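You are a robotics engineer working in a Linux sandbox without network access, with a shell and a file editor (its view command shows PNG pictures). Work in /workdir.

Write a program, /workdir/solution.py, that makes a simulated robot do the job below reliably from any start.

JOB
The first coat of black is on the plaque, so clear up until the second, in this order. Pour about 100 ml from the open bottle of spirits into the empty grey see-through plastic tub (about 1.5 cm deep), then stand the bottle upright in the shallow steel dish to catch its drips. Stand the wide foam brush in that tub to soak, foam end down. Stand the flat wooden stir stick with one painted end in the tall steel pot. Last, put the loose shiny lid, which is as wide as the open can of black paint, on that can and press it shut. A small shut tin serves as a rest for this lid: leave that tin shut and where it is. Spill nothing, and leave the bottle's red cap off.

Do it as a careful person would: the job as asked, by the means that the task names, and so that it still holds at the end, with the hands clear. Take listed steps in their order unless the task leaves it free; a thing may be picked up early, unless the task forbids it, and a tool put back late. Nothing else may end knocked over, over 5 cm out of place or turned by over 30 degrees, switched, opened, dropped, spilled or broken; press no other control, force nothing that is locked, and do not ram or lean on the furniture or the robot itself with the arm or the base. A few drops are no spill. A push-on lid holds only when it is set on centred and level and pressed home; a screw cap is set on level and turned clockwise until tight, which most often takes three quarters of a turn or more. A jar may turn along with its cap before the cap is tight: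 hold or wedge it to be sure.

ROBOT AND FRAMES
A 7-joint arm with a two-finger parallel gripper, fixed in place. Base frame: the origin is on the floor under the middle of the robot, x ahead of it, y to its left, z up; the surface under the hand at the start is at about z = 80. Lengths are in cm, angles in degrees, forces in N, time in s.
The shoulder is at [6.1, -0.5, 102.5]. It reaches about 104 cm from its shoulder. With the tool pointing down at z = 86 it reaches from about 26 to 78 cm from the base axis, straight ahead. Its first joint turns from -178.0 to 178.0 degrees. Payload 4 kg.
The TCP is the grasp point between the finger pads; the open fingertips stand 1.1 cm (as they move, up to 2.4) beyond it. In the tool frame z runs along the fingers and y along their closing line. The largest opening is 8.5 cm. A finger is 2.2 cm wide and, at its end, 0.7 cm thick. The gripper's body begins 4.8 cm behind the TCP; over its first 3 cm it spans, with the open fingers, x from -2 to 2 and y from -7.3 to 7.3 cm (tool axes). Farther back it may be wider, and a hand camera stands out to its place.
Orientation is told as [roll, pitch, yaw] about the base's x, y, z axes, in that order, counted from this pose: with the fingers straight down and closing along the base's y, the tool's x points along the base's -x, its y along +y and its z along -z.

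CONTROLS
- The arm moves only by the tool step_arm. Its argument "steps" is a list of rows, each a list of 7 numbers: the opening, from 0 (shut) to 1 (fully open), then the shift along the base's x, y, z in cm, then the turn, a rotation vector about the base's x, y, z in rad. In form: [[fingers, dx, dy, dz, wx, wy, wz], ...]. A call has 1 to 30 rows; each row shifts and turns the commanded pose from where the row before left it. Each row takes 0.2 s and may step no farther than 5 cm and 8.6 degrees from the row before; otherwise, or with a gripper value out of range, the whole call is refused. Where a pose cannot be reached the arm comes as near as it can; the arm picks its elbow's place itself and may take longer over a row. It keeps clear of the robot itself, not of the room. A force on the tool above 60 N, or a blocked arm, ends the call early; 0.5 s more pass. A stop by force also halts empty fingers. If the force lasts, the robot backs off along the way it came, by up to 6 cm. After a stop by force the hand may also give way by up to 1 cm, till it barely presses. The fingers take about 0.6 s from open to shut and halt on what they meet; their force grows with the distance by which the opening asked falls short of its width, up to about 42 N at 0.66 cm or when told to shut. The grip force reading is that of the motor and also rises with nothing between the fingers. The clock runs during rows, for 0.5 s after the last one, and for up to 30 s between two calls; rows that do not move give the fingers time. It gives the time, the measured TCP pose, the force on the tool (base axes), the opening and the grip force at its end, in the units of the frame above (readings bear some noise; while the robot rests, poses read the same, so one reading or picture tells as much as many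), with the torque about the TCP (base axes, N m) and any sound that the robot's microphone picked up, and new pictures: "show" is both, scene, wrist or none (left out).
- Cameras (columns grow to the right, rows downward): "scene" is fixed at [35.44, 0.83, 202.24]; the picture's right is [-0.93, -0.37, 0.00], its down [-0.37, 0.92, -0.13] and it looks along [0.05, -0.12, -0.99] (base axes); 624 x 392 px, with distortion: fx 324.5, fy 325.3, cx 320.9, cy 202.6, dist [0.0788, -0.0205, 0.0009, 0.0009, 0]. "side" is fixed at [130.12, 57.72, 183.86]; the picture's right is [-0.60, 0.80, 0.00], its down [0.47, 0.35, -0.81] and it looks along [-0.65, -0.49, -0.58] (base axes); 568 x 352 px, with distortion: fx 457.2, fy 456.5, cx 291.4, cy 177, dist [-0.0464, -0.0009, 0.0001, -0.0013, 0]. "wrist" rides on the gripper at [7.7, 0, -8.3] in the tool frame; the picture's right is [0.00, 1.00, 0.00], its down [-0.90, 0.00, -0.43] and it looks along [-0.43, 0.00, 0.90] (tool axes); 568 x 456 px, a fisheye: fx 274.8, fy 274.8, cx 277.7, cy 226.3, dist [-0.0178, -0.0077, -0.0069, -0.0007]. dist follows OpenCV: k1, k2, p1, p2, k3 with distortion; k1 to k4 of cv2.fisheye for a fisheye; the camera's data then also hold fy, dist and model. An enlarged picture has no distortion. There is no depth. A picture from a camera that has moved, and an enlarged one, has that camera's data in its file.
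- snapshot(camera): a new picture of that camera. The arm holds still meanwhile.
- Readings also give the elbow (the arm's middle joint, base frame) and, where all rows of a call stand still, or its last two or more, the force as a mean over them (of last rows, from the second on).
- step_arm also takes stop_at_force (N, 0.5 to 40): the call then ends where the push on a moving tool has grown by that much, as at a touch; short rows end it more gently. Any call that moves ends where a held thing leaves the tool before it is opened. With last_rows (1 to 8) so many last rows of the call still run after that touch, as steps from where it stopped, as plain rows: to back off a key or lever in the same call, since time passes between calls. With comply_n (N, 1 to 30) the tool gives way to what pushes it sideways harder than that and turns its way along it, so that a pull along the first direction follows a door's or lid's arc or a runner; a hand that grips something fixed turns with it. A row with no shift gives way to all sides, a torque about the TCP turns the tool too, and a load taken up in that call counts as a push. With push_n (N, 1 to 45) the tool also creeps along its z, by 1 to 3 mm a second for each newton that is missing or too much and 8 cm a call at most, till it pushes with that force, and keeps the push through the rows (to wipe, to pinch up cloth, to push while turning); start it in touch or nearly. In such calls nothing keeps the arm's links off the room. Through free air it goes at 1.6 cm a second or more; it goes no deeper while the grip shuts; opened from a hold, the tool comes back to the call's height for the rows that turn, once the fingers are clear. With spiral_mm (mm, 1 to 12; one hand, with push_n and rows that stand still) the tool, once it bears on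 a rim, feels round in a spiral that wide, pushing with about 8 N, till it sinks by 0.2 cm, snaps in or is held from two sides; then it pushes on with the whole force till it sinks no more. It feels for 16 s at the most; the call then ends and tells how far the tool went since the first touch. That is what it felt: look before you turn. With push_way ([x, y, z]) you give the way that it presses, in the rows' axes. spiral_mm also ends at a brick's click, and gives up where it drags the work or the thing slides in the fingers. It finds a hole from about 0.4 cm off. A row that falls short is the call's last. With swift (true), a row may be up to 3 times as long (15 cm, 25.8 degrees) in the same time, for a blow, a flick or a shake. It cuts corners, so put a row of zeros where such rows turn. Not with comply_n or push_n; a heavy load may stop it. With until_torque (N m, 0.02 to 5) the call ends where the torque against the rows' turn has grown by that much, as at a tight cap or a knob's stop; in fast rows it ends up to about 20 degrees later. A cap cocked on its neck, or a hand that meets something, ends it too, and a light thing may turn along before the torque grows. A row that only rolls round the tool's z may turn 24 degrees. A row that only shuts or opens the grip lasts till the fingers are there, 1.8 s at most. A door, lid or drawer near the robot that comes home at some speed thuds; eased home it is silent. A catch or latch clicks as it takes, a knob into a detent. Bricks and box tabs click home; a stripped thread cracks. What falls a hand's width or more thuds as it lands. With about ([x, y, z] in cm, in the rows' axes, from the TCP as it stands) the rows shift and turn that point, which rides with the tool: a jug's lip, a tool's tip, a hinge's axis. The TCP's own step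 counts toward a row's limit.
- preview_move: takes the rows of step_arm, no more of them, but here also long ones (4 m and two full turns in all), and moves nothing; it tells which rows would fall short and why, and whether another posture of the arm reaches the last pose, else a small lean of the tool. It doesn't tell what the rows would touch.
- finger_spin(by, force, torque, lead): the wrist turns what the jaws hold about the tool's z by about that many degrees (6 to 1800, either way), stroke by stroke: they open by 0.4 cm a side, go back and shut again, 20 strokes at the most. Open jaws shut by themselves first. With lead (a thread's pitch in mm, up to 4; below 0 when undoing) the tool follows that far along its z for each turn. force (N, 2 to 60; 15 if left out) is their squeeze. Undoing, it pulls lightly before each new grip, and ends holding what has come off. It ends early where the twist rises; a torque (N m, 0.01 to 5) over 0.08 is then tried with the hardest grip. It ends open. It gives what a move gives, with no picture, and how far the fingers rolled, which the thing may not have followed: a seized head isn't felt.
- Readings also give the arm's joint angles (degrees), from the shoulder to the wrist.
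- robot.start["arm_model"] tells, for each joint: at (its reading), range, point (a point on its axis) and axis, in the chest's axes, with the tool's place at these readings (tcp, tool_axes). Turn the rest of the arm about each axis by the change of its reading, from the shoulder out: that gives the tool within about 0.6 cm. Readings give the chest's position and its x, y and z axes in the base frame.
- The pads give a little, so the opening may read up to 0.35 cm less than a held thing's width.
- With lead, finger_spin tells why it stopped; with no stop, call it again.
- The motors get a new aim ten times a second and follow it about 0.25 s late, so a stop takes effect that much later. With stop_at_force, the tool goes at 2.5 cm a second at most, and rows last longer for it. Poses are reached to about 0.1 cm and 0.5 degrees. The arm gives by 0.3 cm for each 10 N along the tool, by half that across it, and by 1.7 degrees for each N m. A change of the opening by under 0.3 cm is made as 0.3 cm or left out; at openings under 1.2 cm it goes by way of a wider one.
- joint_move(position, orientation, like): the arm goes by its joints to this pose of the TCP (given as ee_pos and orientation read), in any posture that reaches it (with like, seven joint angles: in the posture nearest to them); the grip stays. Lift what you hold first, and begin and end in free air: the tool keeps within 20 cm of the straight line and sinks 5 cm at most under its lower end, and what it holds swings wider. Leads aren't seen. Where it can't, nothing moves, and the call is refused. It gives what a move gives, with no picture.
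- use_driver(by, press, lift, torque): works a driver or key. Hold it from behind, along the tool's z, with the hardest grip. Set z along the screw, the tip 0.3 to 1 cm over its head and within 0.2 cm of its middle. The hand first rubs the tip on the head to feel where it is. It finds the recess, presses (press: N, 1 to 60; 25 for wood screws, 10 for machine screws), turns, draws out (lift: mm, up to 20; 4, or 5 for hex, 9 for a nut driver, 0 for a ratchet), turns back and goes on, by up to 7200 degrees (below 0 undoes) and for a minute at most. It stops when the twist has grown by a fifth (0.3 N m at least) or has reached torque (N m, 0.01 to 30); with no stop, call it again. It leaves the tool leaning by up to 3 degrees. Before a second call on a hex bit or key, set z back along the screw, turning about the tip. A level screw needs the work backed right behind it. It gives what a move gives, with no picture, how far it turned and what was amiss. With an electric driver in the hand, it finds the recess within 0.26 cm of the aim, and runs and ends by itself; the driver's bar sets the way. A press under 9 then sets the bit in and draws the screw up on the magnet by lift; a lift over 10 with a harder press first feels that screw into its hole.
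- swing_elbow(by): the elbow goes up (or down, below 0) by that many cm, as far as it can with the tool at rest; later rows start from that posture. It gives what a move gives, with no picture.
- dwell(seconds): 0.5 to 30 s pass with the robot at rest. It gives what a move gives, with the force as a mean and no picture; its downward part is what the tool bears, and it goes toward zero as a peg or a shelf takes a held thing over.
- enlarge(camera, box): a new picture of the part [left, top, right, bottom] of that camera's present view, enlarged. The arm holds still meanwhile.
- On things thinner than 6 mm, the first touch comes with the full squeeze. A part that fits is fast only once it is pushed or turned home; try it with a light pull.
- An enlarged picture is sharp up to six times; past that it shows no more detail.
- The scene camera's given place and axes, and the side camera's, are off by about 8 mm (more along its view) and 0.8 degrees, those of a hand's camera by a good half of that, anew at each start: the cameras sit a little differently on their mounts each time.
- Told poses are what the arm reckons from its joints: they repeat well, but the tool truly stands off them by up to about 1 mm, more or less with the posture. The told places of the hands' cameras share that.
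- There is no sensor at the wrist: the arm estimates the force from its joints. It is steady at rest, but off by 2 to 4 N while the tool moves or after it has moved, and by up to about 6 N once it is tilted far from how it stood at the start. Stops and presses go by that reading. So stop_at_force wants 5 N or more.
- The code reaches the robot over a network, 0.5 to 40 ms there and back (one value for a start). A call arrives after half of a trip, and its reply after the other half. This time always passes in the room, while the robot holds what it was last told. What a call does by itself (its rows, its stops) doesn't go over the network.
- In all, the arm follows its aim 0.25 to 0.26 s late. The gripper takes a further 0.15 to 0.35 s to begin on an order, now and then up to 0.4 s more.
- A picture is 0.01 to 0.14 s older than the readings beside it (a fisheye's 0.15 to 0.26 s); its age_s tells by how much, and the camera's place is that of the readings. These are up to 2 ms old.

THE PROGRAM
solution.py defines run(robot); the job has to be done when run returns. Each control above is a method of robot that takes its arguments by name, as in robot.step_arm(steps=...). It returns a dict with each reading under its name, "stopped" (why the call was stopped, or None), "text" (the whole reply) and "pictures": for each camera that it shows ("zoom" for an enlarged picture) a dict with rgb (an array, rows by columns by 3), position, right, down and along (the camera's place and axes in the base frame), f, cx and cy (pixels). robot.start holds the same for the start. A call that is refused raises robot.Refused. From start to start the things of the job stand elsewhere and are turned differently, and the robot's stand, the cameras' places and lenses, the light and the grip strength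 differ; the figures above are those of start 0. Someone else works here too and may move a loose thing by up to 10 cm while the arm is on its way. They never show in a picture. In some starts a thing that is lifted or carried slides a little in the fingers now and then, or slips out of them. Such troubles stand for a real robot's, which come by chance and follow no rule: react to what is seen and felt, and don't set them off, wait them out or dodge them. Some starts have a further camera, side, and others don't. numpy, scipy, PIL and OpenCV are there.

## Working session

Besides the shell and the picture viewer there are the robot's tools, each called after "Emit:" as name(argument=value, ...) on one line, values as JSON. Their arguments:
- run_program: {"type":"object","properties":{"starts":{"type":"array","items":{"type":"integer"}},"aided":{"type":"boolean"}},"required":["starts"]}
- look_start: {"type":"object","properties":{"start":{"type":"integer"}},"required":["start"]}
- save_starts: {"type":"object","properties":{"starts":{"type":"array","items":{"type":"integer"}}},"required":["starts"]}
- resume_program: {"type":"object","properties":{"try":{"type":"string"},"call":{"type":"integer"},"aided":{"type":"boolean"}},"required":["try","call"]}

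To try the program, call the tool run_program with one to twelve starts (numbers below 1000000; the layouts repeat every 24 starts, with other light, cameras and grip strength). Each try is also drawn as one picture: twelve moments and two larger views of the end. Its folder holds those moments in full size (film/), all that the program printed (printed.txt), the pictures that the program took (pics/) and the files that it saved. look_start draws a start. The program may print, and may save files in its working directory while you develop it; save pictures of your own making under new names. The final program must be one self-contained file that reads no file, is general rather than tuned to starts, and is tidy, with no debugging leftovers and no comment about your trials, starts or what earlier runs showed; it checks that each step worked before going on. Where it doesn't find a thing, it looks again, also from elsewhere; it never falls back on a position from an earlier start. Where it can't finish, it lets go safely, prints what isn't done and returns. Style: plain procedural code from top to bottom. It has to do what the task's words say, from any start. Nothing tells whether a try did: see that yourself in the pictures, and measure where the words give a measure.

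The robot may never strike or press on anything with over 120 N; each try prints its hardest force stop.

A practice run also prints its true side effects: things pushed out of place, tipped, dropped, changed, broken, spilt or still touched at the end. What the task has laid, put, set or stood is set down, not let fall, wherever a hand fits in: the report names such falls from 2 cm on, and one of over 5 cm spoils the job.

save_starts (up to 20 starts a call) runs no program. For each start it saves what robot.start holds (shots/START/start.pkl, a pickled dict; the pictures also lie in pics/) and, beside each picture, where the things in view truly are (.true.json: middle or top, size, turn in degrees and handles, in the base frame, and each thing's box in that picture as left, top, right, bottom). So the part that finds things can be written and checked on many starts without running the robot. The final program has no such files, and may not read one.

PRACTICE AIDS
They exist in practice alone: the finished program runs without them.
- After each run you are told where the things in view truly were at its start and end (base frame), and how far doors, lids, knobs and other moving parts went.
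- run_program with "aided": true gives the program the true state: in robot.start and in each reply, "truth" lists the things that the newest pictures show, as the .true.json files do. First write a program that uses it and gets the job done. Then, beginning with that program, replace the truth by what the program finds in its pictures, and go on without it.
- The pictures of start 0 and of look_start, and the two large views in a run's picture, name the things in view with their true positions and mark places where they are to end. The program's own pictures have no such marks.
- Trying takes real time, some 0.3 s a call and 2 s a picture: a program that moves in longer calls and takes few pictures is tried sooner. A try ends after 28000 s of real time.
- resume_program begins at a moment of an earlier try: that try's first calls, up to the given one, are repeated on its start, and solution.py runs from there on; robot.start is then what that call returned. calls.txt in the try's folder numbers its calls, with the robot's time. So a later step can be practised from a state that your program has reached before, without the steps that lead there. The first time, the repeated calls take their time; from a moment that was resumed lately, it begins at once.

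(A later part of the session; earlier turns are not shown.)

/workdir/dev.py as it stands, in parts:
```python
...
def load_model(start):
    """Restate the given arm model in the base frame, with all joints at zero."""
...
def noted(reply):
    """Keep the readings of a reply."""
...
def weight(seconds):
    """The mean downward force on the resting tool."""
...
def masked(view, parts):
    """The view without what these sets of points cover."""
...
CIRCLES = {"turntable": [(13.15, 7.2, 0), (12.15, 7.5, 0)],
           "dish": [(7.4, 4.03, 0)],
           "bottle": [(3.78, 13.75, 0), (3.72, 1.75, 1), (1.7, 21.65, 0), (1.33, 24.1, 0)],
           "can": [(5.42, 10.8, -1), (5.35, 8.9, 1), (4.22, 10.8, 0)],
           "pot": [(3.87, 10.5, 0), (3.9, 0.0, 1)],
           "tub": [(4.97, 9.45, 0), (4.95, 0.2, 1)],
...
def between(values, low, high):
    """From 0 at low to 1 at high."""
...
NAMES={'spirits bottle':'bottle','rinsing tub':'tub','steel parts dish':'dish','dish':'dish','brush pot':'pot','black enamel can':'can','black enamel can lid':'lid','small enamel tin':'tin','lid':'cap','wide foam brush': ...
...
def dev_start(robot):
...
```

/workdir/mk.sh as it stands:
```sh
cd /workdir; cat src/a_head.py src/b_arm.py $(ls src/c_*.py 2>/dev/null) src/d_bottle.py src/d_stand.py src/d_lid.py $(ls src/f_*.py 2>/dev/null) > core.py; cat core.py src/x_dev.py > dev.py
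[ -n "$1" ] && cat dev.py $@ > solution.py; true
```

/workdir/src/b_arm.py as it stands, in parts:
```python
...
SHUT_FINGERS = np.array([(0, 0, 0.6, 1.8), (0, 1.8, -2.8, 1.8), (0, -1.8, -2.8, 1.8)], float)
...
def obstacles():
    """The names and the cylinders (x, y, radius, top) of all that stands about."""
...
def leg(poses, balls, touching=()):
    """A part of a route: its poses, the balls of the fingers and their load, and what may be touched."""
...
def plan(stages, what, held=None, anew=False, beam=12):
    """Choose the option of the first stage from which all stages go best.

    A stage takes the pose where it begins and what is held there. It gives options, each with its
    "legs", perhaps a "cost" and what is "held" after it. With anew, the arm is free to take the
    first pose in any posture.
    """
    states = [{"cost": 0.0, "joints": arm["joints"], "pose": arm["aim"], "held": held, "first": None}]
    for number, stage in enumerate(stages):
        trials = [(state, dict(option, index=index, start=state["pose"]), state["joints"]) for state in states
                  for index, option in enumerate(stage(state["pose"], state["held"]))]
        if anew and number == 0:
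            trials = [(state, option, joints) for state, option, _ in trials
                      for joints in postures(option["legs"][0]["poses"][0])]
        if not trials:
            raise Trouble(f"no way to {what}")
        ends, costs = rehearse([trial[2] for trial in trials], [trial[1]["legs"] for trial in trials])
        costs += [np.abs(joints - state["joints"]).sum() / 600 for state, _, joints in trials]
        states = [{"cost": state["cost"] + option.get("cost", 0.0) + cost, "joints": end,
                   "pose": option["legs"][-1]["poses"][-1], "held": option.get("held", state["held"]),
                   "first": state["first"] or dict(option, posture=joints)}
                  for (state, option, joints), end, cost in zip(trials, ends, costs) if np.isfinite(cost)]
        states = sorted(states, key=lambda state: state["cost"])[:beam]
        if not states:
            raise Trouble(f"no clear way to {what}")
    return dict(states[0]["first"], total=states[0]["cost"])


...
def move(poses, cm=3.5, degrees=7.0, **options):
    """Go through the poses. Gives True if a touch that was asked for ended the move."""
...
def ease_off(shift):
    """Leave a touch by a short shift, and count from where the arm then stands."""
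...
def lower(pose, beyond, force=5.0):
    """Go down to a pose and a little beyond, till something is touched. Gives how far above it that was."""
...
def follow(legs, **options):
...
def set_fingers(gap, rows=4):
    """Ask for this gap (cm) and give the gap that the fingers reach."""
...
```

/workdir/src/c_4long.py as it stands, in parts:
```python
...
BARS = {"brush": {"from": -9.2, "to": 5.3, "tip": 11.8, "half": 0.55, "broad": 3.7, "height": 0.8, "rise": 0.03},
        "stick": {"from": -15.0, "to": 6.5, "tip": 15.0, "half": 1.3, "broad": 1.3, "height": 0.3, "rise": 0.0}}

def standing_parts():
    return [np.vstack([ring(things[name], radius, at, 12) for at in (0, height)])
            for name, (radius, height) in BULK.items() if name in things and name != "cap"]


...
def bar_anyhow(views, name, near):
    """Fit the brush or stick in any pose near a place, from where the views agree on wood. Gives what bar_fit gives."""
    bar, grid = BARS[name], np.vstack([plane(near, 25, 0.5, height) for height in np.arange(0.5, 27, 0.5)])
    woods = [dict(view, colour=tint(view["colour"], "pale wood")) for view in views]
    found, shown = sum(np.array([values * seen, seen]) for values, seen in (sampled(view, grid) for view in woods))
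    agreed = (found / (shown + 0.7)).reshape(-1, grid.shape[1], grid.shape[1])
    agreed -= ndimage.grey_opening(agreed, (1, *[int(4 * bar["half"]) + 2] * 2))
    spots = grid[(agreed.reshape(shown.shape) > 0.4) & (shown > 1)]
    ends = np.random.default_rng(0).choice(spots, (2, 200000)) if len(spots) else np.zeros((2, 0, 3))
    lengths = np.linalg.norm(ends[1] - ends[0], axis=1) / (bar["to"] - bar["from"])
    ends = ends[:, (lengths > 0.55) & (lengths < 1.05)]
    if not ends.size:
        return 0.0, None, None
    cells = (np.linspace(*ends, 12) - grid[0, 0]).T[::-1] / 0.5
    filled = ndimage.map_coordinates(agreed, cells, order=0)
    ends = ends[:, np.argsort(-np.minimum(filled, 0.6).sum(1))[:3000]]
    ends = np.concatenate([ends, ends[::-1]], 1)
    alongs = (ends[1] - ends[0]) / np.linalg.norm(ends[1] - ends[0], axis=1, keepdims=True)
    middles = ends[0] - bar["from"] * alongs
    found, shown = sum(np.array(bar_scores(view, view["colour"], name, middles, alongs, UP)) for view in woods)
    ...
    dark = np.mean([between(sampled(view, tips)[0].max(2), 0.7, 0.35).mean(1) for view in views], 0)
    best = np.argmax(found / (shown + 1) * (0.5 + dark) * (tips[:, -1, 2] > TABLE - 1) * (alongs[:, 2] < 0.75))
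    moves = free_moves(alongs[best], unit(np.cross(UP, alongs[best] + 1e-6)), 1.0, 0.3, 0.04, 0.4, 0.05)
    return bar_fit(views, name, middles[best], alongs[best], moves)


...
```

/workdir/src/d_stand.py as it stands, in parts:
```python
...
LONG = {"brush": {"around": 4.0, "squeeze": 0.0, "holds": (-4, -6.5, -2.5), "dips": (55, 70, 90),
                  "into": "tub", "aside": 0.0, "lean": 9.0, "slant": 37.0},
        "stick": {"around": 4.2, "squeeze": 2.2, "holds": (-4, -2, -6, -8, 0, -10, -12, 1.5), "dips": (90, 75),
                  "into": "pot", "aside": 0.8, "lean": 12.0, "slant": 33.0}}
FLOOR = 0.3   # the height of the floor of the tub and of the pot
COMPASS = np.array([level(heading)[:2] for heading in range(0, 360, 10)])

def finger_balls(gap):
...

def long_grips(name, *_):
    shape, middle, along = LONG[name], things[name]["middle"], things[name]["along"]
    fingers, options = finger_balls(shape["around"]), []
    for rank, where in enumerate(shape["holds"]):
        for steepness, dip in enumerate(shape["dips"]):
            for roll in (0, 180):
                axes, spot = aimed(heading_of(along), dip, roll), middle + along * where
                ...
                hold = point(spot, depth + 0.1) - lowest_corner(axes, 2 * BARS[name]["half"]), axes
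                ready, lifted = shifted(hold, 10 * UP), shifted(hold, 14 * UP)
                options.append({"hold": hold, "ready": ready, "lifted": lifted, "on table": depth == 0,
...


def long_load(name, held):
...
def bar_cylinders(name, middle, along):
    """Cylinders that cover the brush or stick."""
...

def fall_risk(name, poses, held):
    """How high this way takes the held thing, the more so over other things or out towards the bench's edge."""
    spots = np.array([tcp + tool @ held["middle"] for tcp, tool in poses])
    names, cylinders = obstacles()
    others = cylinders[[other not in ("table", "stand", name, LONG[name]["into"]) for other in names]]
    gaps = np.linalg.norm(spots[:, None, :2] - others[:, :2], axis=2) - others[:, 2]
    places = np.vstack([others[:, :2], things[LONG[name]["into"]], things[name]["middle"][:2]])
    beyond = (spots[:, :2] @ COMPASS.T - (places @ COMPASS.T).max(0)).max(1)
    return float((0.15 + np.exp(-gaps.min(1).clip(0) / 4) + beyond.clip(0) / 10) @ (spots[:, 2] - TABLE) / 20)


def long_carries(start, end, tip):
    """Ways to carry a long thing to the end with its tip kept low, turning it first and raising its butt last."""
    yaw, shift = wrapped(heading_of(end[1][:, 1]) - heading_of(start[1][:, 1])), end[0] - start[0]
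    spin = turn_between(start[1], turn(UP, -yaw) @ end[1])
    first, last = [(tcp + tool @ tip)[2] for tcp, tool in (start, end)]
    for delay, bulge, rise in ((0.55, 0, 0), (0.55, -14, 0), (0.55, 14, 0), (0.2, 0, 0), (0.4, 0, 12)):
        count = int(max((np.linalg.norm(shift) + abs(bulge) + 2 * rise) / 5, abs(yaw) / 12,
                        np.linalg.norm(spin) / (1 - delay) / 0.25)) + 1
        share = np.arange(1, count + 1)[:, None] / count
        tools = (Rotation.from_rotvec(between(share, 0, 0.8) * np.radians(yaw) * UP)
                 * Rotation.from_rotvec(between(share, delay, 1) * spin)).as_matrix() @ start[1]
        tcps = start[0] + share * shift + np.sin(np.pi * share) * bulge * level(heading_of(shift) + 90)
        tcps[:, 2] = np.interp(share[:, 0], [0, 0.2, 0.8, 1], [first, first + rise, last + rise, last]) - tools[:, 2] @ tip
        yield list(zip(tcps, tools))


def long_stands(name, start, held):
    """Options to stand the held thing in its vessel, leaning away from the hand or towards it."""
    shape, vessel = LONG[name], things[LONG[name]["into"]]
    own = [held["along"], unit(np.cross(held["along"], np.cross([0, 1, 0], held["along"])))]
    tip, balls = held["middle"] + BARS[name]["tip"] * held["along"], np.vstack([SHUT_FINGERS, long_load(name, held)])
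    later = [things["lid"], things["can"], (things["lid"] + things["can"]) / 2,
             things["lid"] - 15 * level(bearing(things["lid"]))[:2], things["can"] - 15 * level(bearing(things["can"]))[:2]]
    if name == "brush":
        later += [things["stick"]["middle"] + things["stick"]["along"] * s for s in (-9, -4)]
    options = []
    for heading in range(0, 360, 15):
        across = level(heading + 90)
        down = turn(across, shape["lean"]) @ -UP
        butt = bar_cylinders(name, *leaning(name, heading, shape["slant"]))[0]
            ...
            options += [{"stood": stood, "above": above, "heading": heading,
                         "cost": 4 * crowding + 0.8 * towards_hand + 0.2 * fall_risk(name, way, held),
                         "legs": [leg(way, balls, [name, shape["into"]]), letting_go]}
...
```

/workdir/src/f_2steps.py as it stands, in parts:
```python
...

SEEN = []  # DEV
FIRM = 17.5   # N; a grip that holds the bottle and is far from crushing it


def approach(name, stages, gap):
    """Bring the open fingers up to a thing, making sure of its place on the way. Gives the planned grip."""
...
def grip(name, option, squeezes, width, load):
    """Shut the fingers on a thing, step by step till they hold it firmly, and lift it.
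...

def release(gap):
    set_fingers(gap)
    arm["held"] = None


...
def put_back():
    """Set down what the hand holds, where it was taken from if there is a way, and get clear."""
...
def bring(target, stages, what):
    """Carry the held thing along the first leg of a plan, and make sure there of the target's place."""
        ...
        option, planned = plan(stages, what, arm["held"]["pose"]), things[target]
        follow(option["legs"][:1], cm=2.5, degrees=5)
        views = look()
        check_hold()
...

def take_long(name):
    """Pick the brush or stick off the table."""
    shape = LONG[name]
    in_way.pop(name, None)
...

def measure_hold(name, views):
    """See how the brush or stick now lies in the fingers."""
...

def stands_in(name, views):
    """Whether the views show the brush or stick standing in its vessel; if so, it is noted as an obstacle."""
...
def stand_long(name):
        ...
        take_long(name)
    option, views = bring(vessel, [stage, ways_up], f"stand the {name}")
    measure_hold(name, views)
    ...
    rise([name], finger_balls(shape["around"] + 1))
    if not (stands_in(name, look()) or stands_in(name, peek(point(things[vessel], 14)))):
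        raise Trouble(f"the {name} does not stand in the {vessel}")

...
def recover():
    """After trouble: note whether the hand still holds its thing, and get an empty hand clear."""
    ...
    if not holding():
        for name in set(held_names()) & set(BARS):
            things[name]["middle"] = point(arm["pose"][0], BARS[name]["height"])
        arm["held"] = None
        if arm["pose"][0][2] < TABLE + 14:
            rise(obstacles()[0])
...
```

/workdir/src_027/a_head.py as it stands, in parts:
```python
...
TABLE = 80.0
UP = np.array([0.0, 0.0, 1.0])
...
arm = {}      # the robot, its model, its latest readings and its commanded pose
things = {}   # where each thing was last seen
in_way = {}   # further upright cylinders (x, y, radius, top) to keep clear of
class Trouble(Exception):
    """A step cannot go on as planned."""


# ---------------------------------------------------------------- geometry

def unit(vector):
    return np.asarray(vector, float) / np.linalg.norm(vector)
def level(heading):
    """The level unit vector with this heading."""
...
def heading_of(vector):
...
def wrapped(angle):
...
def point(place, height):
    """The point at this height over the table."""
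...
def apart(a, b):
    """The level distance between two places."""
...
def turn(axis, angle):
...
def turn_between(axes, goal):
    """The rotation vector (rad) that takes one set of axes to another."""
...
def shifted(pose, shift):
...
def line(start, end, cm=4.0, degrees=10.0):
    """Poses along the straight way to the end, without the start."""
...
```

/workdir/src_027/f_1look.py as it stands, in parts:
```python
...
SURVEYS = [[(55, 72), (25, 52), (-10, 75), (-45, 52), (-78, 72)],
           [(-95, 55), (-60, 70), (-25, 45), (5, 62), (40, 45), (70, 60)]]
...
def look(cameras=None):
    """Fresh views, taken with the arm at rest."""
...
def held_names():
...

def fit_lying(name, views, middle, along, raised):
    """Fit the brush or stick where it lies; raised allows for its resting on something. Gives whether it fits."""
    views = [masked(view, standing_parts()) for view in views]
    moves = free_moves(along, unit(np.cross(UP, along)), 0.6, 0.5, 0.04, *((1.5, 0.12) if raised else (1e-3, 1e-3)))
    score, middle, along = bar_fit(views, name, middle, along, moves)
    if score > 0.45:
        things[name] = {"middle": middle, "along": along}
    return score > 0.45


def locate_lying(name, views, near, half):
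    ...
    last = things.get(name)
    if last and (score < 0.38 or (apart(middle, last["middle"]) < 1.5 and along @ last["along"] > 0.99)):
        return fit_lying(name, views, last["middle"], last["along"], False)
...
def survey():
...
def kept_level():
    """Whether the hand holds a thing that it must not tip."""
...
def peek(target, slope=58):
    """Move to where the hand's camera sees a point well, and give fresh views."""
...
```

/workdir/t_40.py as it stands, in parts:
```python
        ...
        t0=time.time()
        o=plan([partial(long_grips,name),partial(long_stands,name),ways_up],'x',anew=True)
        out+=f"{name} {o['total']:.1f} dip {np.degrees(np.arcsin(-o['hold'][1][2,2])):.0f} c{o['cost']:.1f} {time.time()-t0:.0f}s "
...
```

```bash
cd /workdir && python - <<'EOF'
p='src/a_head.py'; s=open(p).read()
s=s.replace('''    """A step cannot go on as planned."""
''','''    """A step cannot go on as planned."""


class NoWay(Trouble):
    """The arm has no clear way to do something."""
''')
open(p,'w').write(s)
p='src/b_arm.py'; s=open(p).read()
s=s.replace('raise Trouble(f"no way to {what}")','raise NoWay(f"no way to {what}")').replace('raise Trouble(f"no clear way to {what}")','raise NoWay(f"no clear way to {what}")')
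open(p,'w').write(s)
p='src/c_4long.py'; s=open(p).read()
s=s.replace("(alongs[:, 2] < 0.75)","(alongs[:, 2] < 0.7)")
open(p,'w').write(s)

p='src/d_stand.py'; s=open(p).read()
s=s.replace('''def long_grips(name, *_):
    shape, middle, along = LONG[name], things[name]["middle"], things[name]["along"]
    fingers, options = finger_balls(shape["around"]), []
    for rank, where in enumerate(shape["holds"]):
        for steepness, dip in enumerate(shape["dips"]):
''','''def long_grips(name, anywhere, *_):
    """Options to take the brush or stick so that it can be stood or, with anywhere, by any part of its bare wood."""
    shape, middle, along = LONG[name], things[name]["middle"], things[name]["along"]
    holds = sorted(np.arange(BARS[name]["from"] + 1, BARS[name]["to"] - 1, 1.5), key=abs) if anywhere else shape["holds"]
    fingers, options = finger_balls(shape["around"]), []
    for rank, where in enumerate(holds):
        for steepness, dip in enumerate((90, 70, 110, 55, 125, 40, 140) if anywhere else shape["dips"]):
''')
i=s.index('def fall_risk'); j=s.index('def long_stands')
s=s[:i]+'''def fall_risk(name, poses, held):
    """How badly the held thing would fall on this way: onto other things, off the bench, or beside its vessel."""
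    tcps, tools = (np.array(part) for part in zip(*poses))
    middles, alongs, vessel = tcps + tools @ held["middle"], tools @ held["along"], things[LONG[name]["into"]]
    names, cylinders = obstacles()
    others = cylinders[[other not in ("table", "stand", name) for other in names]]
    gaps = np.linalg.norm(middles[:, None, :2] - others[:, :2], axis=2) - others[:, 2]
    beyond = (middles[:, :2] @ COMPASS.T - (others[:, :2] @ COMPASS.T).max(0)).max(1)
    astray = between(np.linalg.norm((middles + BARS[name]["tip"] * alongs)[:, :2] - vessel, axis=1), 1, 4)
    mishaps = 0.15 + np.exp(-gaps.min(1).clip(0) / 4) + between(beyond, -10, 10) + 2 * np.abs(alongs[:, 2])
    return float((mishaps * (0.3 + 0.7 * astray)) @ (middles[:, 2] - TABLE) / 20)


def long_carries(start, end, tip):
    """Ways to carry a long thing to the end with its tip kept low, turning it first and raising its butt last."""
    yaw = wrapped(heading_of(end[1][:, 1]) - heading_of(start[1][:, 1]))
    lying = turn(UP, yaw) @ start[1]
    spin = turn_between(lying, end[1])
    first, last = [(tcp + tool @ tip)[2] for tcp, tool in (start, end)]
    for pivot, arrival, delay, bulge, rise in CARRIES:
        shift = end[0] + pivot * (end[1] - lying) @ tip - start[0]
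        count = int(max((np.linalg.norm(shift[:2]) + abs(bulge) + 2 * rise) / arrival / 6, abs(yaw) / arrival / 15,
                        np.linalg.norm(spin) / (1 - delay) / 0.25)) + 1
        share = np.arange(1, count + 1)[:, None] / count
        gone = between(share, 0, arrival)
        raised = Rotation.from_rotvec(between(share, delay, 1) * spin).as_matrix() @ lying
        tools = Rotation.from_rotvec((between(share, 0, 0.8 * arrival) - 1) * np.radians(yaw) * UP).as_matrix() @ raised
        tcps = (start[0] + gone * shift - pivot * (raised - lying) @ tip
                + np.sin(np.pi * gone) * bulge * level(heading_of(shift) + 90))
        tcps[:, 2] = np.interp(share[:, 0], [0, 0.2, 0.8, 1], [first, first + rise, last + rise, last]) - tools[:, 2] @ tip
        yield list(zip(tcps, tools))


def long_lays(name, start, held):
    """Options to lay the held thing down nearby, where there is room round it."""
    balls, options = np.vstack([SHUT_FINGERS, long_load(name, held)]), []
    for shift in [distance * level(heading) for distance in (10, 17) for heading in range(0, 360, 30)]:
        over, laid = shifted(start, shift), shifted(start, shift - LIFT * UP)
        options.append({"laid": laid, "cost": 3 * fall_risk(name, [over], held), "legs": [
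            leg(line(start, over), balls, [name, LONG[name]["into"]]), leg([laid], balls + [0, 0, 0, 1], [name, "table"])]})
    return options


'''+s[j:]
s=s.replace('''COMPASS = ''','''LIFT = 14.0   # how high the brush and the stick are carried
# Ways to carry them: the point about which the butt is raised (0: the fingers, 1: the tip), the shares of the time
# at which it has arrived and at which the raising begins, and how far the way bulges to the left and upwards.
CARRIES = [(1, 0.6, 0.55, 0, 0), (1, 0.6, 0.55, -14, 0), (1, 0.6, 0.55, 14, 0), (1, 0.7, 0.2, 0, 0),
           (0, 1.0, 0.55, 0, 0), (0, 1.0, 0.55, -14, 0), (0, 1.0, 0.55, 14, 0), (0, 1.0, 0.2, 0, 0), (0, 1.0, 0.4, 0, 12)]
COMPASS = ''')
s=s.replace("shifted(hold, 14 * UP)","shifted(hold, LIFT * UP)")
open(p,'w').write(s)

p='src/f_1look.py'; s=open(p).read()
s=s.replace('''    views = [masked(view, standing_parts()) for view in views]
    moves''','''    views = views if is_propped(middle) else [masked(view, standing_parts()) for view in views]
    moves''')
s=s.replace('''    if score > 0.45:
        things[name] = {"middle": middle, "along": along}
    return score > 0.45
''','''    if score > BAR_SHOWS:
        things[name] = {"middle": middle, "along": along}
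    return score > BAR_SHOWS
''')
s=s.replace('''def fit_lying(''','''def is_propped(middle):
    return middle[2] > TABLE + 4


def fit_lying(''')
s=s.replace('''    if last and (score < 0.38 or (''','''    if last and (score < 0.38 or is_propped(last["middle"]) or (''')
open(p,'w').write(s)
p='src/c_4long.py'; s=open(p).read()
s=s.replace('''

def standing_parts''','''BAR_SHOWS = 0.33   # the least score of a pose that fits


def standing_parts''',1)
open(p,'w').write(s)

p='src/f_2steps.py'; s=open(p).read()
i=s.index('def take_long'); j=s.index('def measure_hold')
s=s[:i]+'''def pick_long(name, stages):
    shape = LONG[name]
    option = approach(name, stages, shape["around"])
    move([shifted(option["hold"], 1.2 * UP)], cm=2.0)
    if option["on table"]:
        lower(option["hold"], 0.6)
        ease_off(0.15 * UP)
    else:
        lower(option["hold"], 0.0)
    held = dict(option["held"], middle=option["held"]["middle"] + option["hold"][1].T @ (option["hold"][0] - arm["aim"][0]))
    grip(name, dict(option, held=held), [shape["squeeze"]], 2 * BARS[name]["half"], long_load(name, held))
    astray.add(name)


def take_long(name):
    """Pick up the brush or stick. Where it lies too tight for that, first lay it somewhere better."""
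    in_way.pop(name, None)
    stages = [partial(long_grips, name, False), partial(long_stands, name), ways_up]
    try:
        pick_long(name, stages)
    except NoWay:
        pick_long(name, [partial(long_grips, name, True), partial(long_lays, name)])
        arm["held"]["taken"] = plan([partial(long_lays, name)], f"lay the {name} down", arm["held"]["pose"])["laid"]
        put_back()
        if not stands(name):
            pick_long(name, stages)


'''+s[j:]
i=s.index('def stands_in'); j=s.index('    option, views = bring(vessel')
s=s[:i]+'''def stands(name):
    """See how the brush or stick has come to rest after leaving the fingers. Gives whether it stands in its vessel."""
    vessel, near, views = LONG[name]["into"], things[name]["middle"], []
    for more, sure in ((look, 0.45), (partial(peek, point(near, 10)), 0.45), (partial(overview, SURVEYS[0]), BAR_SHOWS)):
        views += more()
        score, middle, along = bar_anyhow(views, name, near)
        print("rests", name, round(score, 2), middle, along, things[vessel], len(views))  # DEV
        if score < sure:
            continue
        things[name], tip = {"middle": middle, "along": along}, middle + BARS[name]["tip"] * along
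        if apart(tip, things[vessel]) < CIRCLES[vessel][0][0] + 0.5 and tip[2] < TABLE + 5 and along[2] < -0.6:
            in_way[name] = bar_cylinders(name, middle, along)
            return True
        if score > 0.6 and not is_propped(middle):
            break
    return False


def stand_long(name):
    shape, stage = LONG[name], partial(long_stands, name)
    vessel = shape["into"]
    if not arm["held"]:
        if name in astray and stands(name):
            return
        take_long(name)
'''+s[j:]
s=s.replace('''    if not (stands_in(name, look()) or stands_in(name, peek(point(things[vessel], 14)))):
''','''    if not stands(name):
''')
s=s.replace('''        for name in set(held_names()) & set(BARS):
            things[name]["middle"] = point(arm["pose"][0], BARS[name]["height"])
        arm["held"] = None
''','''        let_go()
''')
s=s.replace('''def release(gap):
    set_fingers(gap)
    arm["held"] = None
''','''def let_go():
    """Note that the hand is empty, and where a brush or stick has left it."""
    for name in set(held_names()) & set(BARS):
        things[name]["middle"] = point(arm["pose"][0] + arm["pose"][1] @ arm["held"]["pose"]["middle"], BARS[name]["height"])
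        astray.add(name)
    arm["held"] = None


def release(gap):
    set_fingers(gap)
    let_go()
''').replace("    astray.add(name)\n\n\ndef take_long","\n\ndef take_long")
s=s.replace('''SEEN = []  # DEV
''','''SEEN = []  # DEV
astray = set()   # the long things that have left the fingers
''')
s=s.replace('''        follow(option["legs"][:1], cm=2.5, degrees=5)
        views = look()''','''        follow(option["legs"][:1], **({"cm": 2.5, "degrees": 5} if kept_level() else {}))
        views = look()''')
open(p,'w').write(s)
p='t_40.py'; s=open(p).read()
s=s.replace("partial(long_grips,name)","partial(long_grips,name,False)").replace("%5","%9")
open(p,'w').write(s)
EOF
sh mk.sh; (python t_40.py "[0]+list(range(2,12))" > /tmp/a.txt 2>&1 & python t_40.py "range(12,24)" > /tmp/b.txt 2>&1; wait; cat /tmp/a.txt /tmp/b.txt | sed 's/ dip [0-9]* c[0-9.]*//g; s/slack/s/g; s/room/r/g')
```

```text
0 brush 6.1 8s -> 4.9 c3.8 risk 11.7 v7 n8 r 5.0 s 25 ok 73 | stick 10.8 9s -> 6.1 c2.0 risk 8.5 v0 n13 r 1.5 s 26 ok 72 | 
2 brush 7.9 7s -> 6.5 c5.3 risk 12.4 v7 n8 r 7.4 s 29 ok 61 | stick 7.0 9s -> 5.6 c3.0 risk 14.1 v6 n13 r 4.5 s 17 ok 43 | 
3 brush 8.7 8s -> 5.3 c4.0 risk 7.5 v3 n9 r 4.4 s 27 ok 67 | stick 8.8 9s -> 5.7 c3.0 risk 9.9 v1 n16 r 4.3 s 17 ok 40 | 
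4 brush 7.4 8s -> 5.4 c4.1 risk 12.3 v6 n13 r 5.0 s 28 ok 49 | stick 6.4 10s -> 4.6 c2.5 risk 10.9 v0 n17 r 4.2 s 18 ok 66 | 
5 brush 6.4 7s -> 4.7 c3.7 risk 12.3 v7 n8 r 5.0 s 26 ok 62 | stick 4.8 9s -> 4.3 c1.9 risk 7.5 v0 n14 r 2.9 s 26 ok 53 | 
6 brush 7.7 7s -> 4.5 c3.2 risk 10.5 v0 n19 r 4.6 s 36 ok 27 | stick 6.4 7s -> 3.8 c2.6 risk 12.0 v2 n18 r 4.3 s 35 ok 78 | 
7 brush 5.1 7s -> 4.4 c3.5 risk 12.8 v7 n8 r 5.0 s 27 ok 57 | stick 9.9 8s -> 7.5 c3.7 risk 17.5 v6 n13 r 4.3 s 15 ok 59 | 
8 brush 7.0 7s -> 5.4 c4.1 risk 12.6 v7 n8 r 5.0 s 17 ok 50 | stick 7.9 9s -> 5.5 c2.6 risk 8.4 v0 n13 r 3.8 s 17 ok 43 | 
9 brush 8.7 7s -> 6.2 c4.6 risk 10.9 v2 n17 r 4.6 s 25 ok 50 | stick 5.8 8s -> 5.1 c3.0 risk 14.3 v6 n13 r 2.9 s 29 ok 34 | 
10 brush 6.1 7s -> 4.6 c3.0 risk 12.2 v6 n13 r 4.4 s 43 ok 49 | stick 4.6 9s -> 3.6 c1.7 risk 7.7 v0 n14 r 4.2 s 29 ok 101 | 
11 brush 6.2 7s -> 5.2 c4.0 risk 11.8 v3 n9 r 5.0 s 19 ok 57 | stick 9.4 8s -> 7.7 c3.6 risk 17.1 v6 n13 r 4.2 s 14 ok 44 | 
12 brush 5.4 7s -> 3.7 c3.0 risk 12.0 v7 n8 r 6.3 s 26 ok 27 | stick 4.7 9s -> 3.8 c1.7 risk 6.9 v0 n13 r 4.1 s 20 ok 69 | 
13 brush 5.7 7s -> 5.1 c3.3 risk 12.5 v6 n13 r 3.1 s 29 ok 22 | stick 5.4 9s -> 5.0 c2.8 risk 6.4 v0 n13 r 2.9 s 31 ok 63 | 
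14 brush 7.8 6s -> 5.2 c3.6 risk 13.2 v3 n10 r 3.7 s 31 ok 67 | stick 6.7 8s -> 5.0 c3.6 risk 16.6 v0 n20 r 4.1 s 39 ok 50 | 
15 brush 6.6 7s -> 4.1 c2.5 risk 10.8 v0 n16 r 4.6 s 19 ok 57 | stick 5.2 9s -> 3.9 c2.7 risk 12.8 v6 n13 r 5.7 s 29 ok 108 | 
16 brush 7.8 4s -> 4.7 c3.2 risk 10.0 v3 n8 r 4.6 s 29 ok 79 | stick 8.3 9s -> 5.6 c2.7 risk 11.8 v0 n17 r 3.6 s 16 ok 12 | 
17 brush 10.8 2s -> 6.4 c3.8 risk 8.6 v0 n13 r 2.6 s 18 ok 38 | stick 7.6 9s -> 4.8 c2.8 risk 10.5 v1 n17 r 4.3 s 22 ok 62 | 
18 brush 6.6 7s -> 5.9 c4.6 risk 12.8 v3 n9 r 5.0 s 25 ok 69 | stick 8.2 8s -> 6.9 c5.2 risk 20.5 v7 n9 r 4.3 s 20 ok 42 | 
19 brush 9.6 7s -> 7.0 c4.0 risk 7.5 v0 n13 r 2.4 s 27 ok 48 | stick 6.5 9s -> 4.7 c3.0 risk 13.7 v1 n19 r 4.3 s 24 ok 55 | 
20 brush 9.1 8s -> 7.4 c5.4 risk 9.5 v0 n13 r 4.4 s 22 ok 88 | stick 5.9 9s -> 5.3 c3.4 risk 16.6 v4 n13 r 2.9 s 38 ok 50 | 
21 brush 9.6 7s -> 8.0 c6.5 risk 12.0 v7 n8 r 7.4 s 27 ok 58 | stick 7.0 9s -> 4.6 c2.5 risk 12.0 v0 n19 r 3.2 s 24 ok 41 | 
22 brush 6.2 7s -> 4.9 c3.8 risk 11.5 v6 n13 r 5.0 s 36 ok 58 | stick 8.8 8s -> 4.7 c3.3 risk 16.2 v4 n13 r 4.2 s 35 ok 69 | 
23 brush 8.8 7s -> 6.2 c4.7 risk 10.2 v2 n20 r 4.6 s 32 ok 40 | stick 6.7 7s -> 3.7 c2.7 risk 12.9 v7 n7 r 5.1 s 28 ok 109 | 
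```

```bash
cd /workdir && python - <<'EOF'
p='src/d_stand.py'; s=open(p).read()
s=s.replace("0.2 * fall_risk","0.3 * fall_risk")
open(p,'w').write(s)
p='src/f_1look.py'; s=open(p).read()
s=s.replace('''    if score > BAR_SHOWS:
        things[name] = {"middle": middle, "along": along}
''','''    if score > BAR_SHOWS:
        note_bar(name, middle, along)
''')
s=s.replace('''def is_propped(''','''def note_bar(name, middle, along):
    things[name], in_way[name] = {"middle": middle, "along": along}, bar_cylinders(name, middle, along)


def is_propped(''')
open(p,'w').write(s)
p='src/f_2steps.py'; s=open(p).read()
s=s.replace('''        things[name], tip = {"middle": middle, "along": along}, middle + BARS[name]["tip"] * along
''','''        note_bar(name, middle, along)
        tip = middle + BARS[name]["tip"] * along
''').replace('''along[2] < -0.6:
            in_way[name] = bar_cylinders(name, middle, along)
''','''along[2] < -0.6:
''').replace('''    in_way.pop(name, None)
    stages =''','''    stages =''')
open(p,'w').write(s)
EOF
cat > src/e18.py <<'EOF'
def vsave(V): return [{k:v for k,v in w.items() if k!='colour'} for w in V]
def run(robot):
    import traceback
    global follow, bar_anyhow
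    robot=dev_start(robot); D=[]
    rng=np.random.default_rng(int(abs(robot.start['ee_pos'][0])*100)); drops={'brush':0,'stick':0}
    f0,b0=follow,bar_anyhow
    def follow(legs,**k):
        n=arm['held'] and arm['held']['name']
        if n in drops and drops[n]<2 and sys._getframe(1).f_code.co_name=='bring':
            drops[n]+=1; P=legs[0]['poses']; f=rng.uniform(.45,1.0); move(P[:int(len(P)*f+.5)]); a=arm['pose'][1]@arm['held']['pose']['along']
            set_fingers(5); weight(1.5); raise Trouble(f'DROP {f:.2f} steep {a[2]:.2f}')
        return f0(legs,**k)
    def bar_anyhow(V,name,near):
        r=b0(V,name,near); t=[v for k,v in TR.items() if NAMES.get(k)==name]
        print('truth',t[0]['centre'],t[0]['yaw'],t[0]['tilt'],end=' '); return r
    try:
        arm.update(robot=robot, held=None, opening=1.0, cameras=["wrist"] + [c for c in ("scene", "side") if c in robot.start["pictures"]])
        load_model(robot.start); noted(robot.start); arm["aim"]=arm["pose"]
        survey()
        for name in ('brush','stick'):
            for k in range(5):
                try: stand_long(name); print('DONE',name); break
                except Trouble as e: print(e); recover()
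    except Exception: print(traceback.format_exc()[-1500:])
EOF
sh mk.sh src/e18.py; cat > sum2.sh <<'EOF'
for d in "$@"; do echo "== $d"; sed "s/array//g; s/  */ /g; s/\[ /[/g; s/ \]/]/g; s/\([0-9]\.[0-9]\)[0-9]/\1/g" $d/out.txt | grep -v "^in hand\|^lowered" | cut -c1-130 | uniq -c | sed 's/^ *1 //'; done
EOF
```

```text
(no output)
```

Emit:
run_program(starts=[48,51,52,53,54,55,56,67], aided=true)

```text
start 48: the program ran to its end; ended at 361 s after 203 calls; force stops 0; side effects: none; picture: runs/029_start48/film.png
truly, at the start (base frame, cm): spirits bottle middle [59.1, 28.1, 92.1], turned -37.0 degrees; rinsing tub middle [55.2, 4.0, 84.7], turned 128.0 degrees; dish top [30.5, 14.7, 80.4], turned -19.0 degrees; wide foam brush middle [61.3, -28.2, 80.8], turned -114.0 degrees; stir stick middle [46.0, -2.0, 80.2], turned -90.0 degrees; brush pot middle [27.5, -49.2, 85.2], turned -129.0 degrees; black enamel can middle [80.4, -13.8, 85.4], turned -111.0 degrees; steel parts dish middle [30.5, 14.7, 82.0], turned -19.0 degrees; black enamel can lid middle [38.0, -25.0, 87.9], turned -90.0 degrees; lid middle [50.0, 30.0, 81.1], turned -90.0 degrees; small enamel tin middle [38.0, -25.0, 83.5], turned -90.0 degrees
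truly, at the end (base frame, cm): spirits bottle middle [59.1, 28.1, 92.1], turned -37.0 degrees; rinsing tub middle [55.1, 4.1, 84.8], turned 127.0 degrees; dish top [30.5, 14.7, 80.4], turned -19.0 degrees; wide foam brush middle [55.4, 7.4, 91.4], turned -96.0 degrees; stir stick middle [32.4, -49.3, 93.1], turned 179.0 degrees; brush pot middle [27.6, -49.2, 85.2], turned -129.0 degrees; black enamel can middle [80.4, -13.8, 85.4], turned -111.0 degrees; black enamel can lid middle [38.0, -25.0, 87.9], turned -90.0 degrees; small enamel tin middle [38.0, -25.0, 83.5], turned -90.0 degrees; turntable tray middle [58.3, -63.9, 85.1], turned to -0.0 degrees (shut 0.0, open 360.0); painting turntable middle [58.3, -63.9, 81.9], turned -90.0 degrees
truly, parts that move: turntable tray turns from 0 (shut) to 360 (open) degrees: -0 at the start, -0 to -0 on the way, -0 at the end

start 51: the program ran to its end; ended at 415 s after 260 calls; force stops 0; side effects: none; picture: runs/029_start51/film.png
truly, at the start (base frame, cm): spirits bottle middle [67.9, -15.7, 92.1], turned -141.0 degrees; rinsing tub middle [61.2, -27.3, 84.7], turned 145.0 degrees; dish top [49.8, 3.4, 80.4], turned -31.0 degrees; wide foam brush middle [42.7, -41.5, 80.8], turned 4.0 degrees; stir stick middle [52.3, -19.8, 80.2], turned -135.0 degrees; brush pot middle [7.8, -33.9, 85.2], turned -28.0 degrees; black enamel can middle [63.3, -55.6, 85.4], turned -50.0 degrees; black enamel can lid middle [30.4, -30.4, 87.9], turned -135.0 degrees; small enamel tin middle [30.4, -30.4, 83.5], turned -135.0 degrees
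truly, at the end (base frame, cm): spirits bottle middle [67.9, -15.7, 92.1], turned -141.0 degrees; rinsing tub middle [61.3, -27.3, 84.7], turned 145.0 degrees; dish top [49.8, 3.4, 80.4], turned -31.0 degrees; wide foam brush middle [70.1, -25.7, 86.4], turned -161.0 degrees; stir stick middle [12.2, -35.9, 93.1], turned 155.0 degrees; brush pot middle [7.8, -33.9, 85.2], turned -28.0 degrees; black enamel can middle [63.3, -55.6, 85.4], turned -50.0 degrees; black enamel can lid middle [30.4, -30.4, 87.9], turned -135.0 degrees; small enamel tin middle [30.4, -30.4, 83.5], turned -135.0 degrees; turntable tray middle [17.3, -72.3, 85.1], turned to -0.0 degrees (shut 0.0, open 360.0)
truly, parts that move: turntable tray turns from 0 (shut) to 360 (open) degrees: -0 at the start, -0 to -0 on the way, -0 at the end

start 52: the program ran to its end; ended at 883 s after 578 calls; force stops 0; side effects: stir stick on the floor; brush pot was pushed out of place; picture: runs/029_start52/film.png
truly, at the start (base frame, cm): spirits bottle middle [77.7, -8.4, 92.1], turned 46.0 degrees; rinsing tub middle [60.3, -27.4, 84.7], turned 48.0 degrees; dish top [52.5, 12.8, 80.4], turned 60.0 degrees; wide foam brush middle [42.3, -36.1, 80.8], turned 22.0 degrees; stir stick middle [53.7, -10.6, 80.2], turned -136.0 degrees; brush pot middle [1.3, -39.6, 85.2], turned -170.0 degrees; black enamel can middle [58.7, -48.1, 85.4], turned -13.0 degrees; black enamel can lid middle [26.9, -26.9, 87.9], turned -135.0 degrees; small enamel tin middle [26.9, -26.9, 83.5], turned -135.0 degrees; wide foam brush head middle [50.1, -33.0, 81.1]
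truly, at the end (base frame, cm): spirits bottle middle [77.7, -8.4, 92.1], turned 46.0 degrees; rinsing tub middle [60.3, -27.4, 84.7], turned 47.0 degrees; dish top [52.5, 12.8, 80.4], turned 60.0 degrees; wide foam brush middle [61.0, -32.1, 90.7], turned 99.0 degrees; stir stick middle [-56.8, -33.4, 0.2], turned 137.0 degrees; brush pot middle [9.1, -37.7, 5.2], turned -28.0 degrees; black enamel can middle [58.7, -48.1, 85.4], turned -13.0 degrees
truly, parts that move: turntable tray turns from 0 (shut) to 360 (open) degrees: -0 at the start, -0 to 7.2 on the way, 7.2 at the end; middle table drawer slides from 0 (shut) to 320 (open) mm: 0 at the start, 0 to 0 on the way, 0 at the end; left table drawer slides from 0 (shut) to 320 (open) mm: 0 at the start, 0 to 0 on the way, 0 at the end

start 53: the program ran to its end; ended at 308 s after 161 calls; force stops 0; side effects: none; picture: runs/029_start53/film.png
truly, at the start (base frame, cm): spirits bottle middle [60.5, -26.8, 92.1], turned 147.0 degrees; rinsing tub middle [50.1, -35.1, 84.7], turned -95.0 degrees; dish top [53.0, 14.2, 80.4], turned -121.0 degrees; wide foam brush middle [25.0, -44.6, 80.8], turned -166.0 degrees; stir stick middle [45.3, -19.8, 80.2], turned -135.0 degrees; brush pot middle [4.6, -49.1, 85.2], turned -72.0 degrees; black enamel can middle [57.4, -63.3, 85.4], turned 53.0 degrees; black enamel can lid middle [23.3, -30.4, 87.9], turned -135.0 degrees; small enamel tin middle [23.3, -30.4, 83.5], turned -135.0 degrees; wide foam brush head middle [16.9, -46.6, 81.1]
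truly, at the end (base frame, cm): spirits bottle middle [60.5, -26.8, 92.1], turned 147.0 degrees; rinsing tub middle [50.7, -35.0, 84.7], turned -94.0 degrees; dish top [53.0, 14.2, 80.4], turned -121.0 degrees; wide foam brush middle [55.3, -34.3, 90.5], turned -171.0 degrees; stir stick middle [9.3, -50.3, 93.1], turned 167.0 degrees; brush pot middle [4.6, -49.1, 85.2], turned -72.0 degrees; black enamel can middle [57.4, -63.3, 85.4], turned 53.0 degrees; black enamel can lid middle [23.3, -30.4, 87.9], turned -135.0 degrees; turntable tray middle [10.3, -72.3, 85.1], turned to -0.0 degrees (shut 0.0, open 360.0); small enamel tin middle [23.3, -30.4, 83.5], turned -135.0 degrees
truly, parts that move: turntable tray turns from 0 (shut) to 360 (open) degrees: -0 at the start, -0 to -0 on the way, -0 at the end

start 54: the program ran to its end; ended at 627 s after 427 calls; force stops 0; side effects: stir stick on the floor; foam brush was dropped, not set down; stir stick was dropped, not set down; picture: runs/029_start54/film.png
truly, at the start (base frame, cm): spirits bottle middle [57.6, -25.4, 92.1], turned 134.0 degrees; rinsing tub middle [46.9, -31.3, 84.7], turned -20.0 degrees; dish top [57.6, 2.8, 80.4], turned 49.0 degrees; wide foam brush middle [23.0, -53.4, 80.8], turned 29.0 degrees; stir stick middle [33.1, -32.0, 80.2], turned 140.0 degrees; brush pot middle [5.2, -43.4, 85.2], turned 22.0 degrees; black enamel can middle [59.7, -63.6, 85.4], turned -64.0 degrees; steel parts dish middle [57.6, 2.8, 82.0], turned 49.0 degrees; black enamel can lid middle [19.8, -33.9, 87.9], turned -135.0 degrees; lid middle [67.2, -3.5, 81.1], turned -135.0 degrees; small enamel tin middle [19.8, -33.9, 83.5], turned -135.0 degrees
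truly, at the end (base frame, cm): spirits bottle middle [57.6, -25.4, 92.1], turned 134.0 degrees; rinsing tub middle [46.9, -31.3, 84.7], turned -20.0 degrees; dish top [57.6, 2.8, 80.4], turned 49.0 degrees; wide foam brush middle [50.2, -37.1, 80.8], turned -148.0 degrees; stir stick middle [-70.5, -38.2, 0.2], turned 163.0 degrees; brush pot middle [5.3, -43.4, 85.2], turned 23.0 degrees; black enamel can middle [59.7, -63.6, 85.4], turned -64.0 degrees
truly, parts that move: turntable tray turns from 0 (shut) to 360 (open) degrees: -0 at the start, -0 to -0 on the way, -0 at the end

start 55: the program ran to its end; ended at 360 s after 193 calls; force stops 0; side effects: none; picture: runs/029_start55/film.png
truly, at the start (base frame, cm): spirits bottle middle [64.8, -13.0, 92.1], turned 39.0 degrees; rinsing tub middle [56.9, -26.6, 84.7], turned -76.0 degrees; dish top [47.7, 6.4, 80.4], turned 97.0 degrees; wide foam brush middle [20.7, -53.0, 80.8], turned -168.0 degrees; stir stick middle [41.2, -25.7, 80.2], turned -134.0 degrees; brush pot middle [4.7, -31.5, 85.2], turned -72.0 degrees; black enamel can middle [49.4, -53.8, 85.4], turned -121.0 degrees; black enamel can lid middle [23.3, -30.4, 87.9], turned -135.0 degrees; steel parts dish middle [47.7, 6.4, 82.0], turned 97.0 degrees; small enamel tin middle [23.3, -30.4, 83.5], turned -135.0 degrees
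truly, at the end (base frame, cm): spirits bottle middle [64.8, -13.0, 92.1], turned 39.0 degrees; rinsing tub middle [56.9, -26.7, 84.7], turned -76.0 degrees; dish top [47.7, 6.4, 80.4], turned 97.0 degrees; wide foam brush middle [60.7, -24.6, 89.9], turned -151.0 degrees; stir stick middle [0.4, -33.9, 93.1], turned 30.0 degrees; brush pot middle [4.7, -31.5, 85.2], turned -72.0 degrees; black enamel can middle [49.4, -53.8, 85.4], turned -121.0 degrees; black enamel can lid middle [23.3, -30.3, 87.9], turned -134.0 degrees; small enamel tin middle [23.3, -30.4, 83.5], turned -135.0 degrees
truly, parts that move: turntable tray turns from 0 (shut) to 360 (open) degrees: 0 at the start, 0 to 0 on the way, 0 at the end

start 56: the program ran to its end; ended at 986 s after 664 calls; force stops 0; side effects: none; picture: runs/029_start56/film.png
truly, at the start (base frame, cm): spirits bottle middle [69.0, -12.0, 92.1], turned -135.0 degrees; rinsing tub middle [58.3, -25.1, 84.7], turned 16.0 degrees; dish top [49.6, 12.7, 80.4], turned -158.0 degrees; wide foam brush middle [36.8, -40.6, 80.8], turned -163.0 degrees; stir stick middle [48.8, -16.3, 80.2], turned -135.0 degrees; brush pot middle [9.3, -33.9, 85.2], turned -19.0 degrees; black enamel can middle [71.8, -51.4, 85.4], turned 1.0 degrees; black enamel can lid middle [26.9, -26.9, 87.9], turned -135.0 degrees; small enamel tin middle [26.9, -26.9, 83.5], turned -135.0 degrees; wide foam brush head middle [28.8, -43.1, 81.1]
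truly, at the end (base frame, cm): spirits bottle middle [69.0, -12.0, 92.1], turned -135.0 degrees; rinsing tub middle [58.4, -25.1, 84.7], turned 16.0 degrees; dish top [49.6, 12.7, 80.4], turned -158.0 degrees; wide foam brush middle [66.2, -20.9, 86.4], turned -138.0 degrees; stir stick middle [13.9, -35.1, 93.2], turned 163.0 degrees; brush pot middle [9.2, -33.8, 85.2], turned -19.0 degrees; black enamel can middle [71.8, -51.4, 85.4], turned 1.0 degrees; black enamel can lid middle [26.9, -26.9, 87.9], turned -135.0 degrees; small enamel tin middle [26.9, -26.9, 83.5], turned -135.0 degrees; turntable tray middle [13.8, -68.8, 85.1], turned to -0.0 degrees (shut 0.0, open 360.0); painting turntable middle [13.8, -68.8, 81.9], turned -135.0 degrees
truly, parts that move: turntable tray turns from 0 (shut) to 360 (open) degrees: -0 at the start, -0 to -0 on the way, -0 at the end; desk fan vanes turns from 0 (shut) to 180 (open) degrees: 0 at the start, 0 to 0 on the way, 0 at the end; desk fan speed dial turns from 0 (shut) to 120 (open) degrees: 0 at the start, 0 to 0 on the way, 0 at the end

start 67: the program ran to its end; ended at 384 s after 214 calls; force stops 0; side effects: foam brush was dropped, not set down; picture: runs/029_start67/film.png
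truly, at the start (base frame, cm): spirits bottle middle [62.2, -21.8, 92.1], turned -142.0 degrees; rinsing tub middle [44.1, -33.6, 84.7], turned 14.0 degrees; dish top [52.8, 4.6, 80.4], turned -110.0 degrees; wide foam brush middle [22.3, -47.6, 80.8], turned -81.0 degrees; stir stick middle [45.3, -19.8, 80.2], turned -135.0 degrees; brush pot middle [1.5, -43.1, 85.2], turned 149.0 degrees; black enamel can middle [64.2, -57.4, 85.4], turned -160.0 degrees; steel parts dish middle [52.8, 4.6, 82.0], turned -110.0 degrees; black enamel can lid middle [23.3, -30.4, 87.9], turned -135.0 degrees
truly, at the end (base frame, cm): spirits bottle middle [62.2, -21.8, 92.1], turned -142.0 degrees; rinsing tub middle [44.1, -33.7, 84.7], turned 14.0 degrees; dish top [52.8, 4.6, 80.4], turned -110.0 degrees; wide foam brush middle [47.0, -33.2, 92.1], turned -171.0 degrees; stir stick middle [6.1, -41.5, 93.1], turned -162.0 degrees; brush pot middle [1.5, -43.1, 85.2], turned 149.0 degrees; black enamel can middle [64.2, -57.4, 85.4], turned -160.0 degrees; turntable tray middle [10.3, -72.3, 85.1], turned to -0.0 degrees (shut 0.0, open 360.0); black enamel can lid middle [23.3, -30.4, 87.9], turned -135.0 degrees; small enamel tin middle [23.3, -30.4, 83.5], turned -135.0 degrees
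truly, parts that move: turntable tray turns from 0 (shut) to 360 (open) degrees: -0 at the start, -0 to -0 on the way, -0 at the end
```

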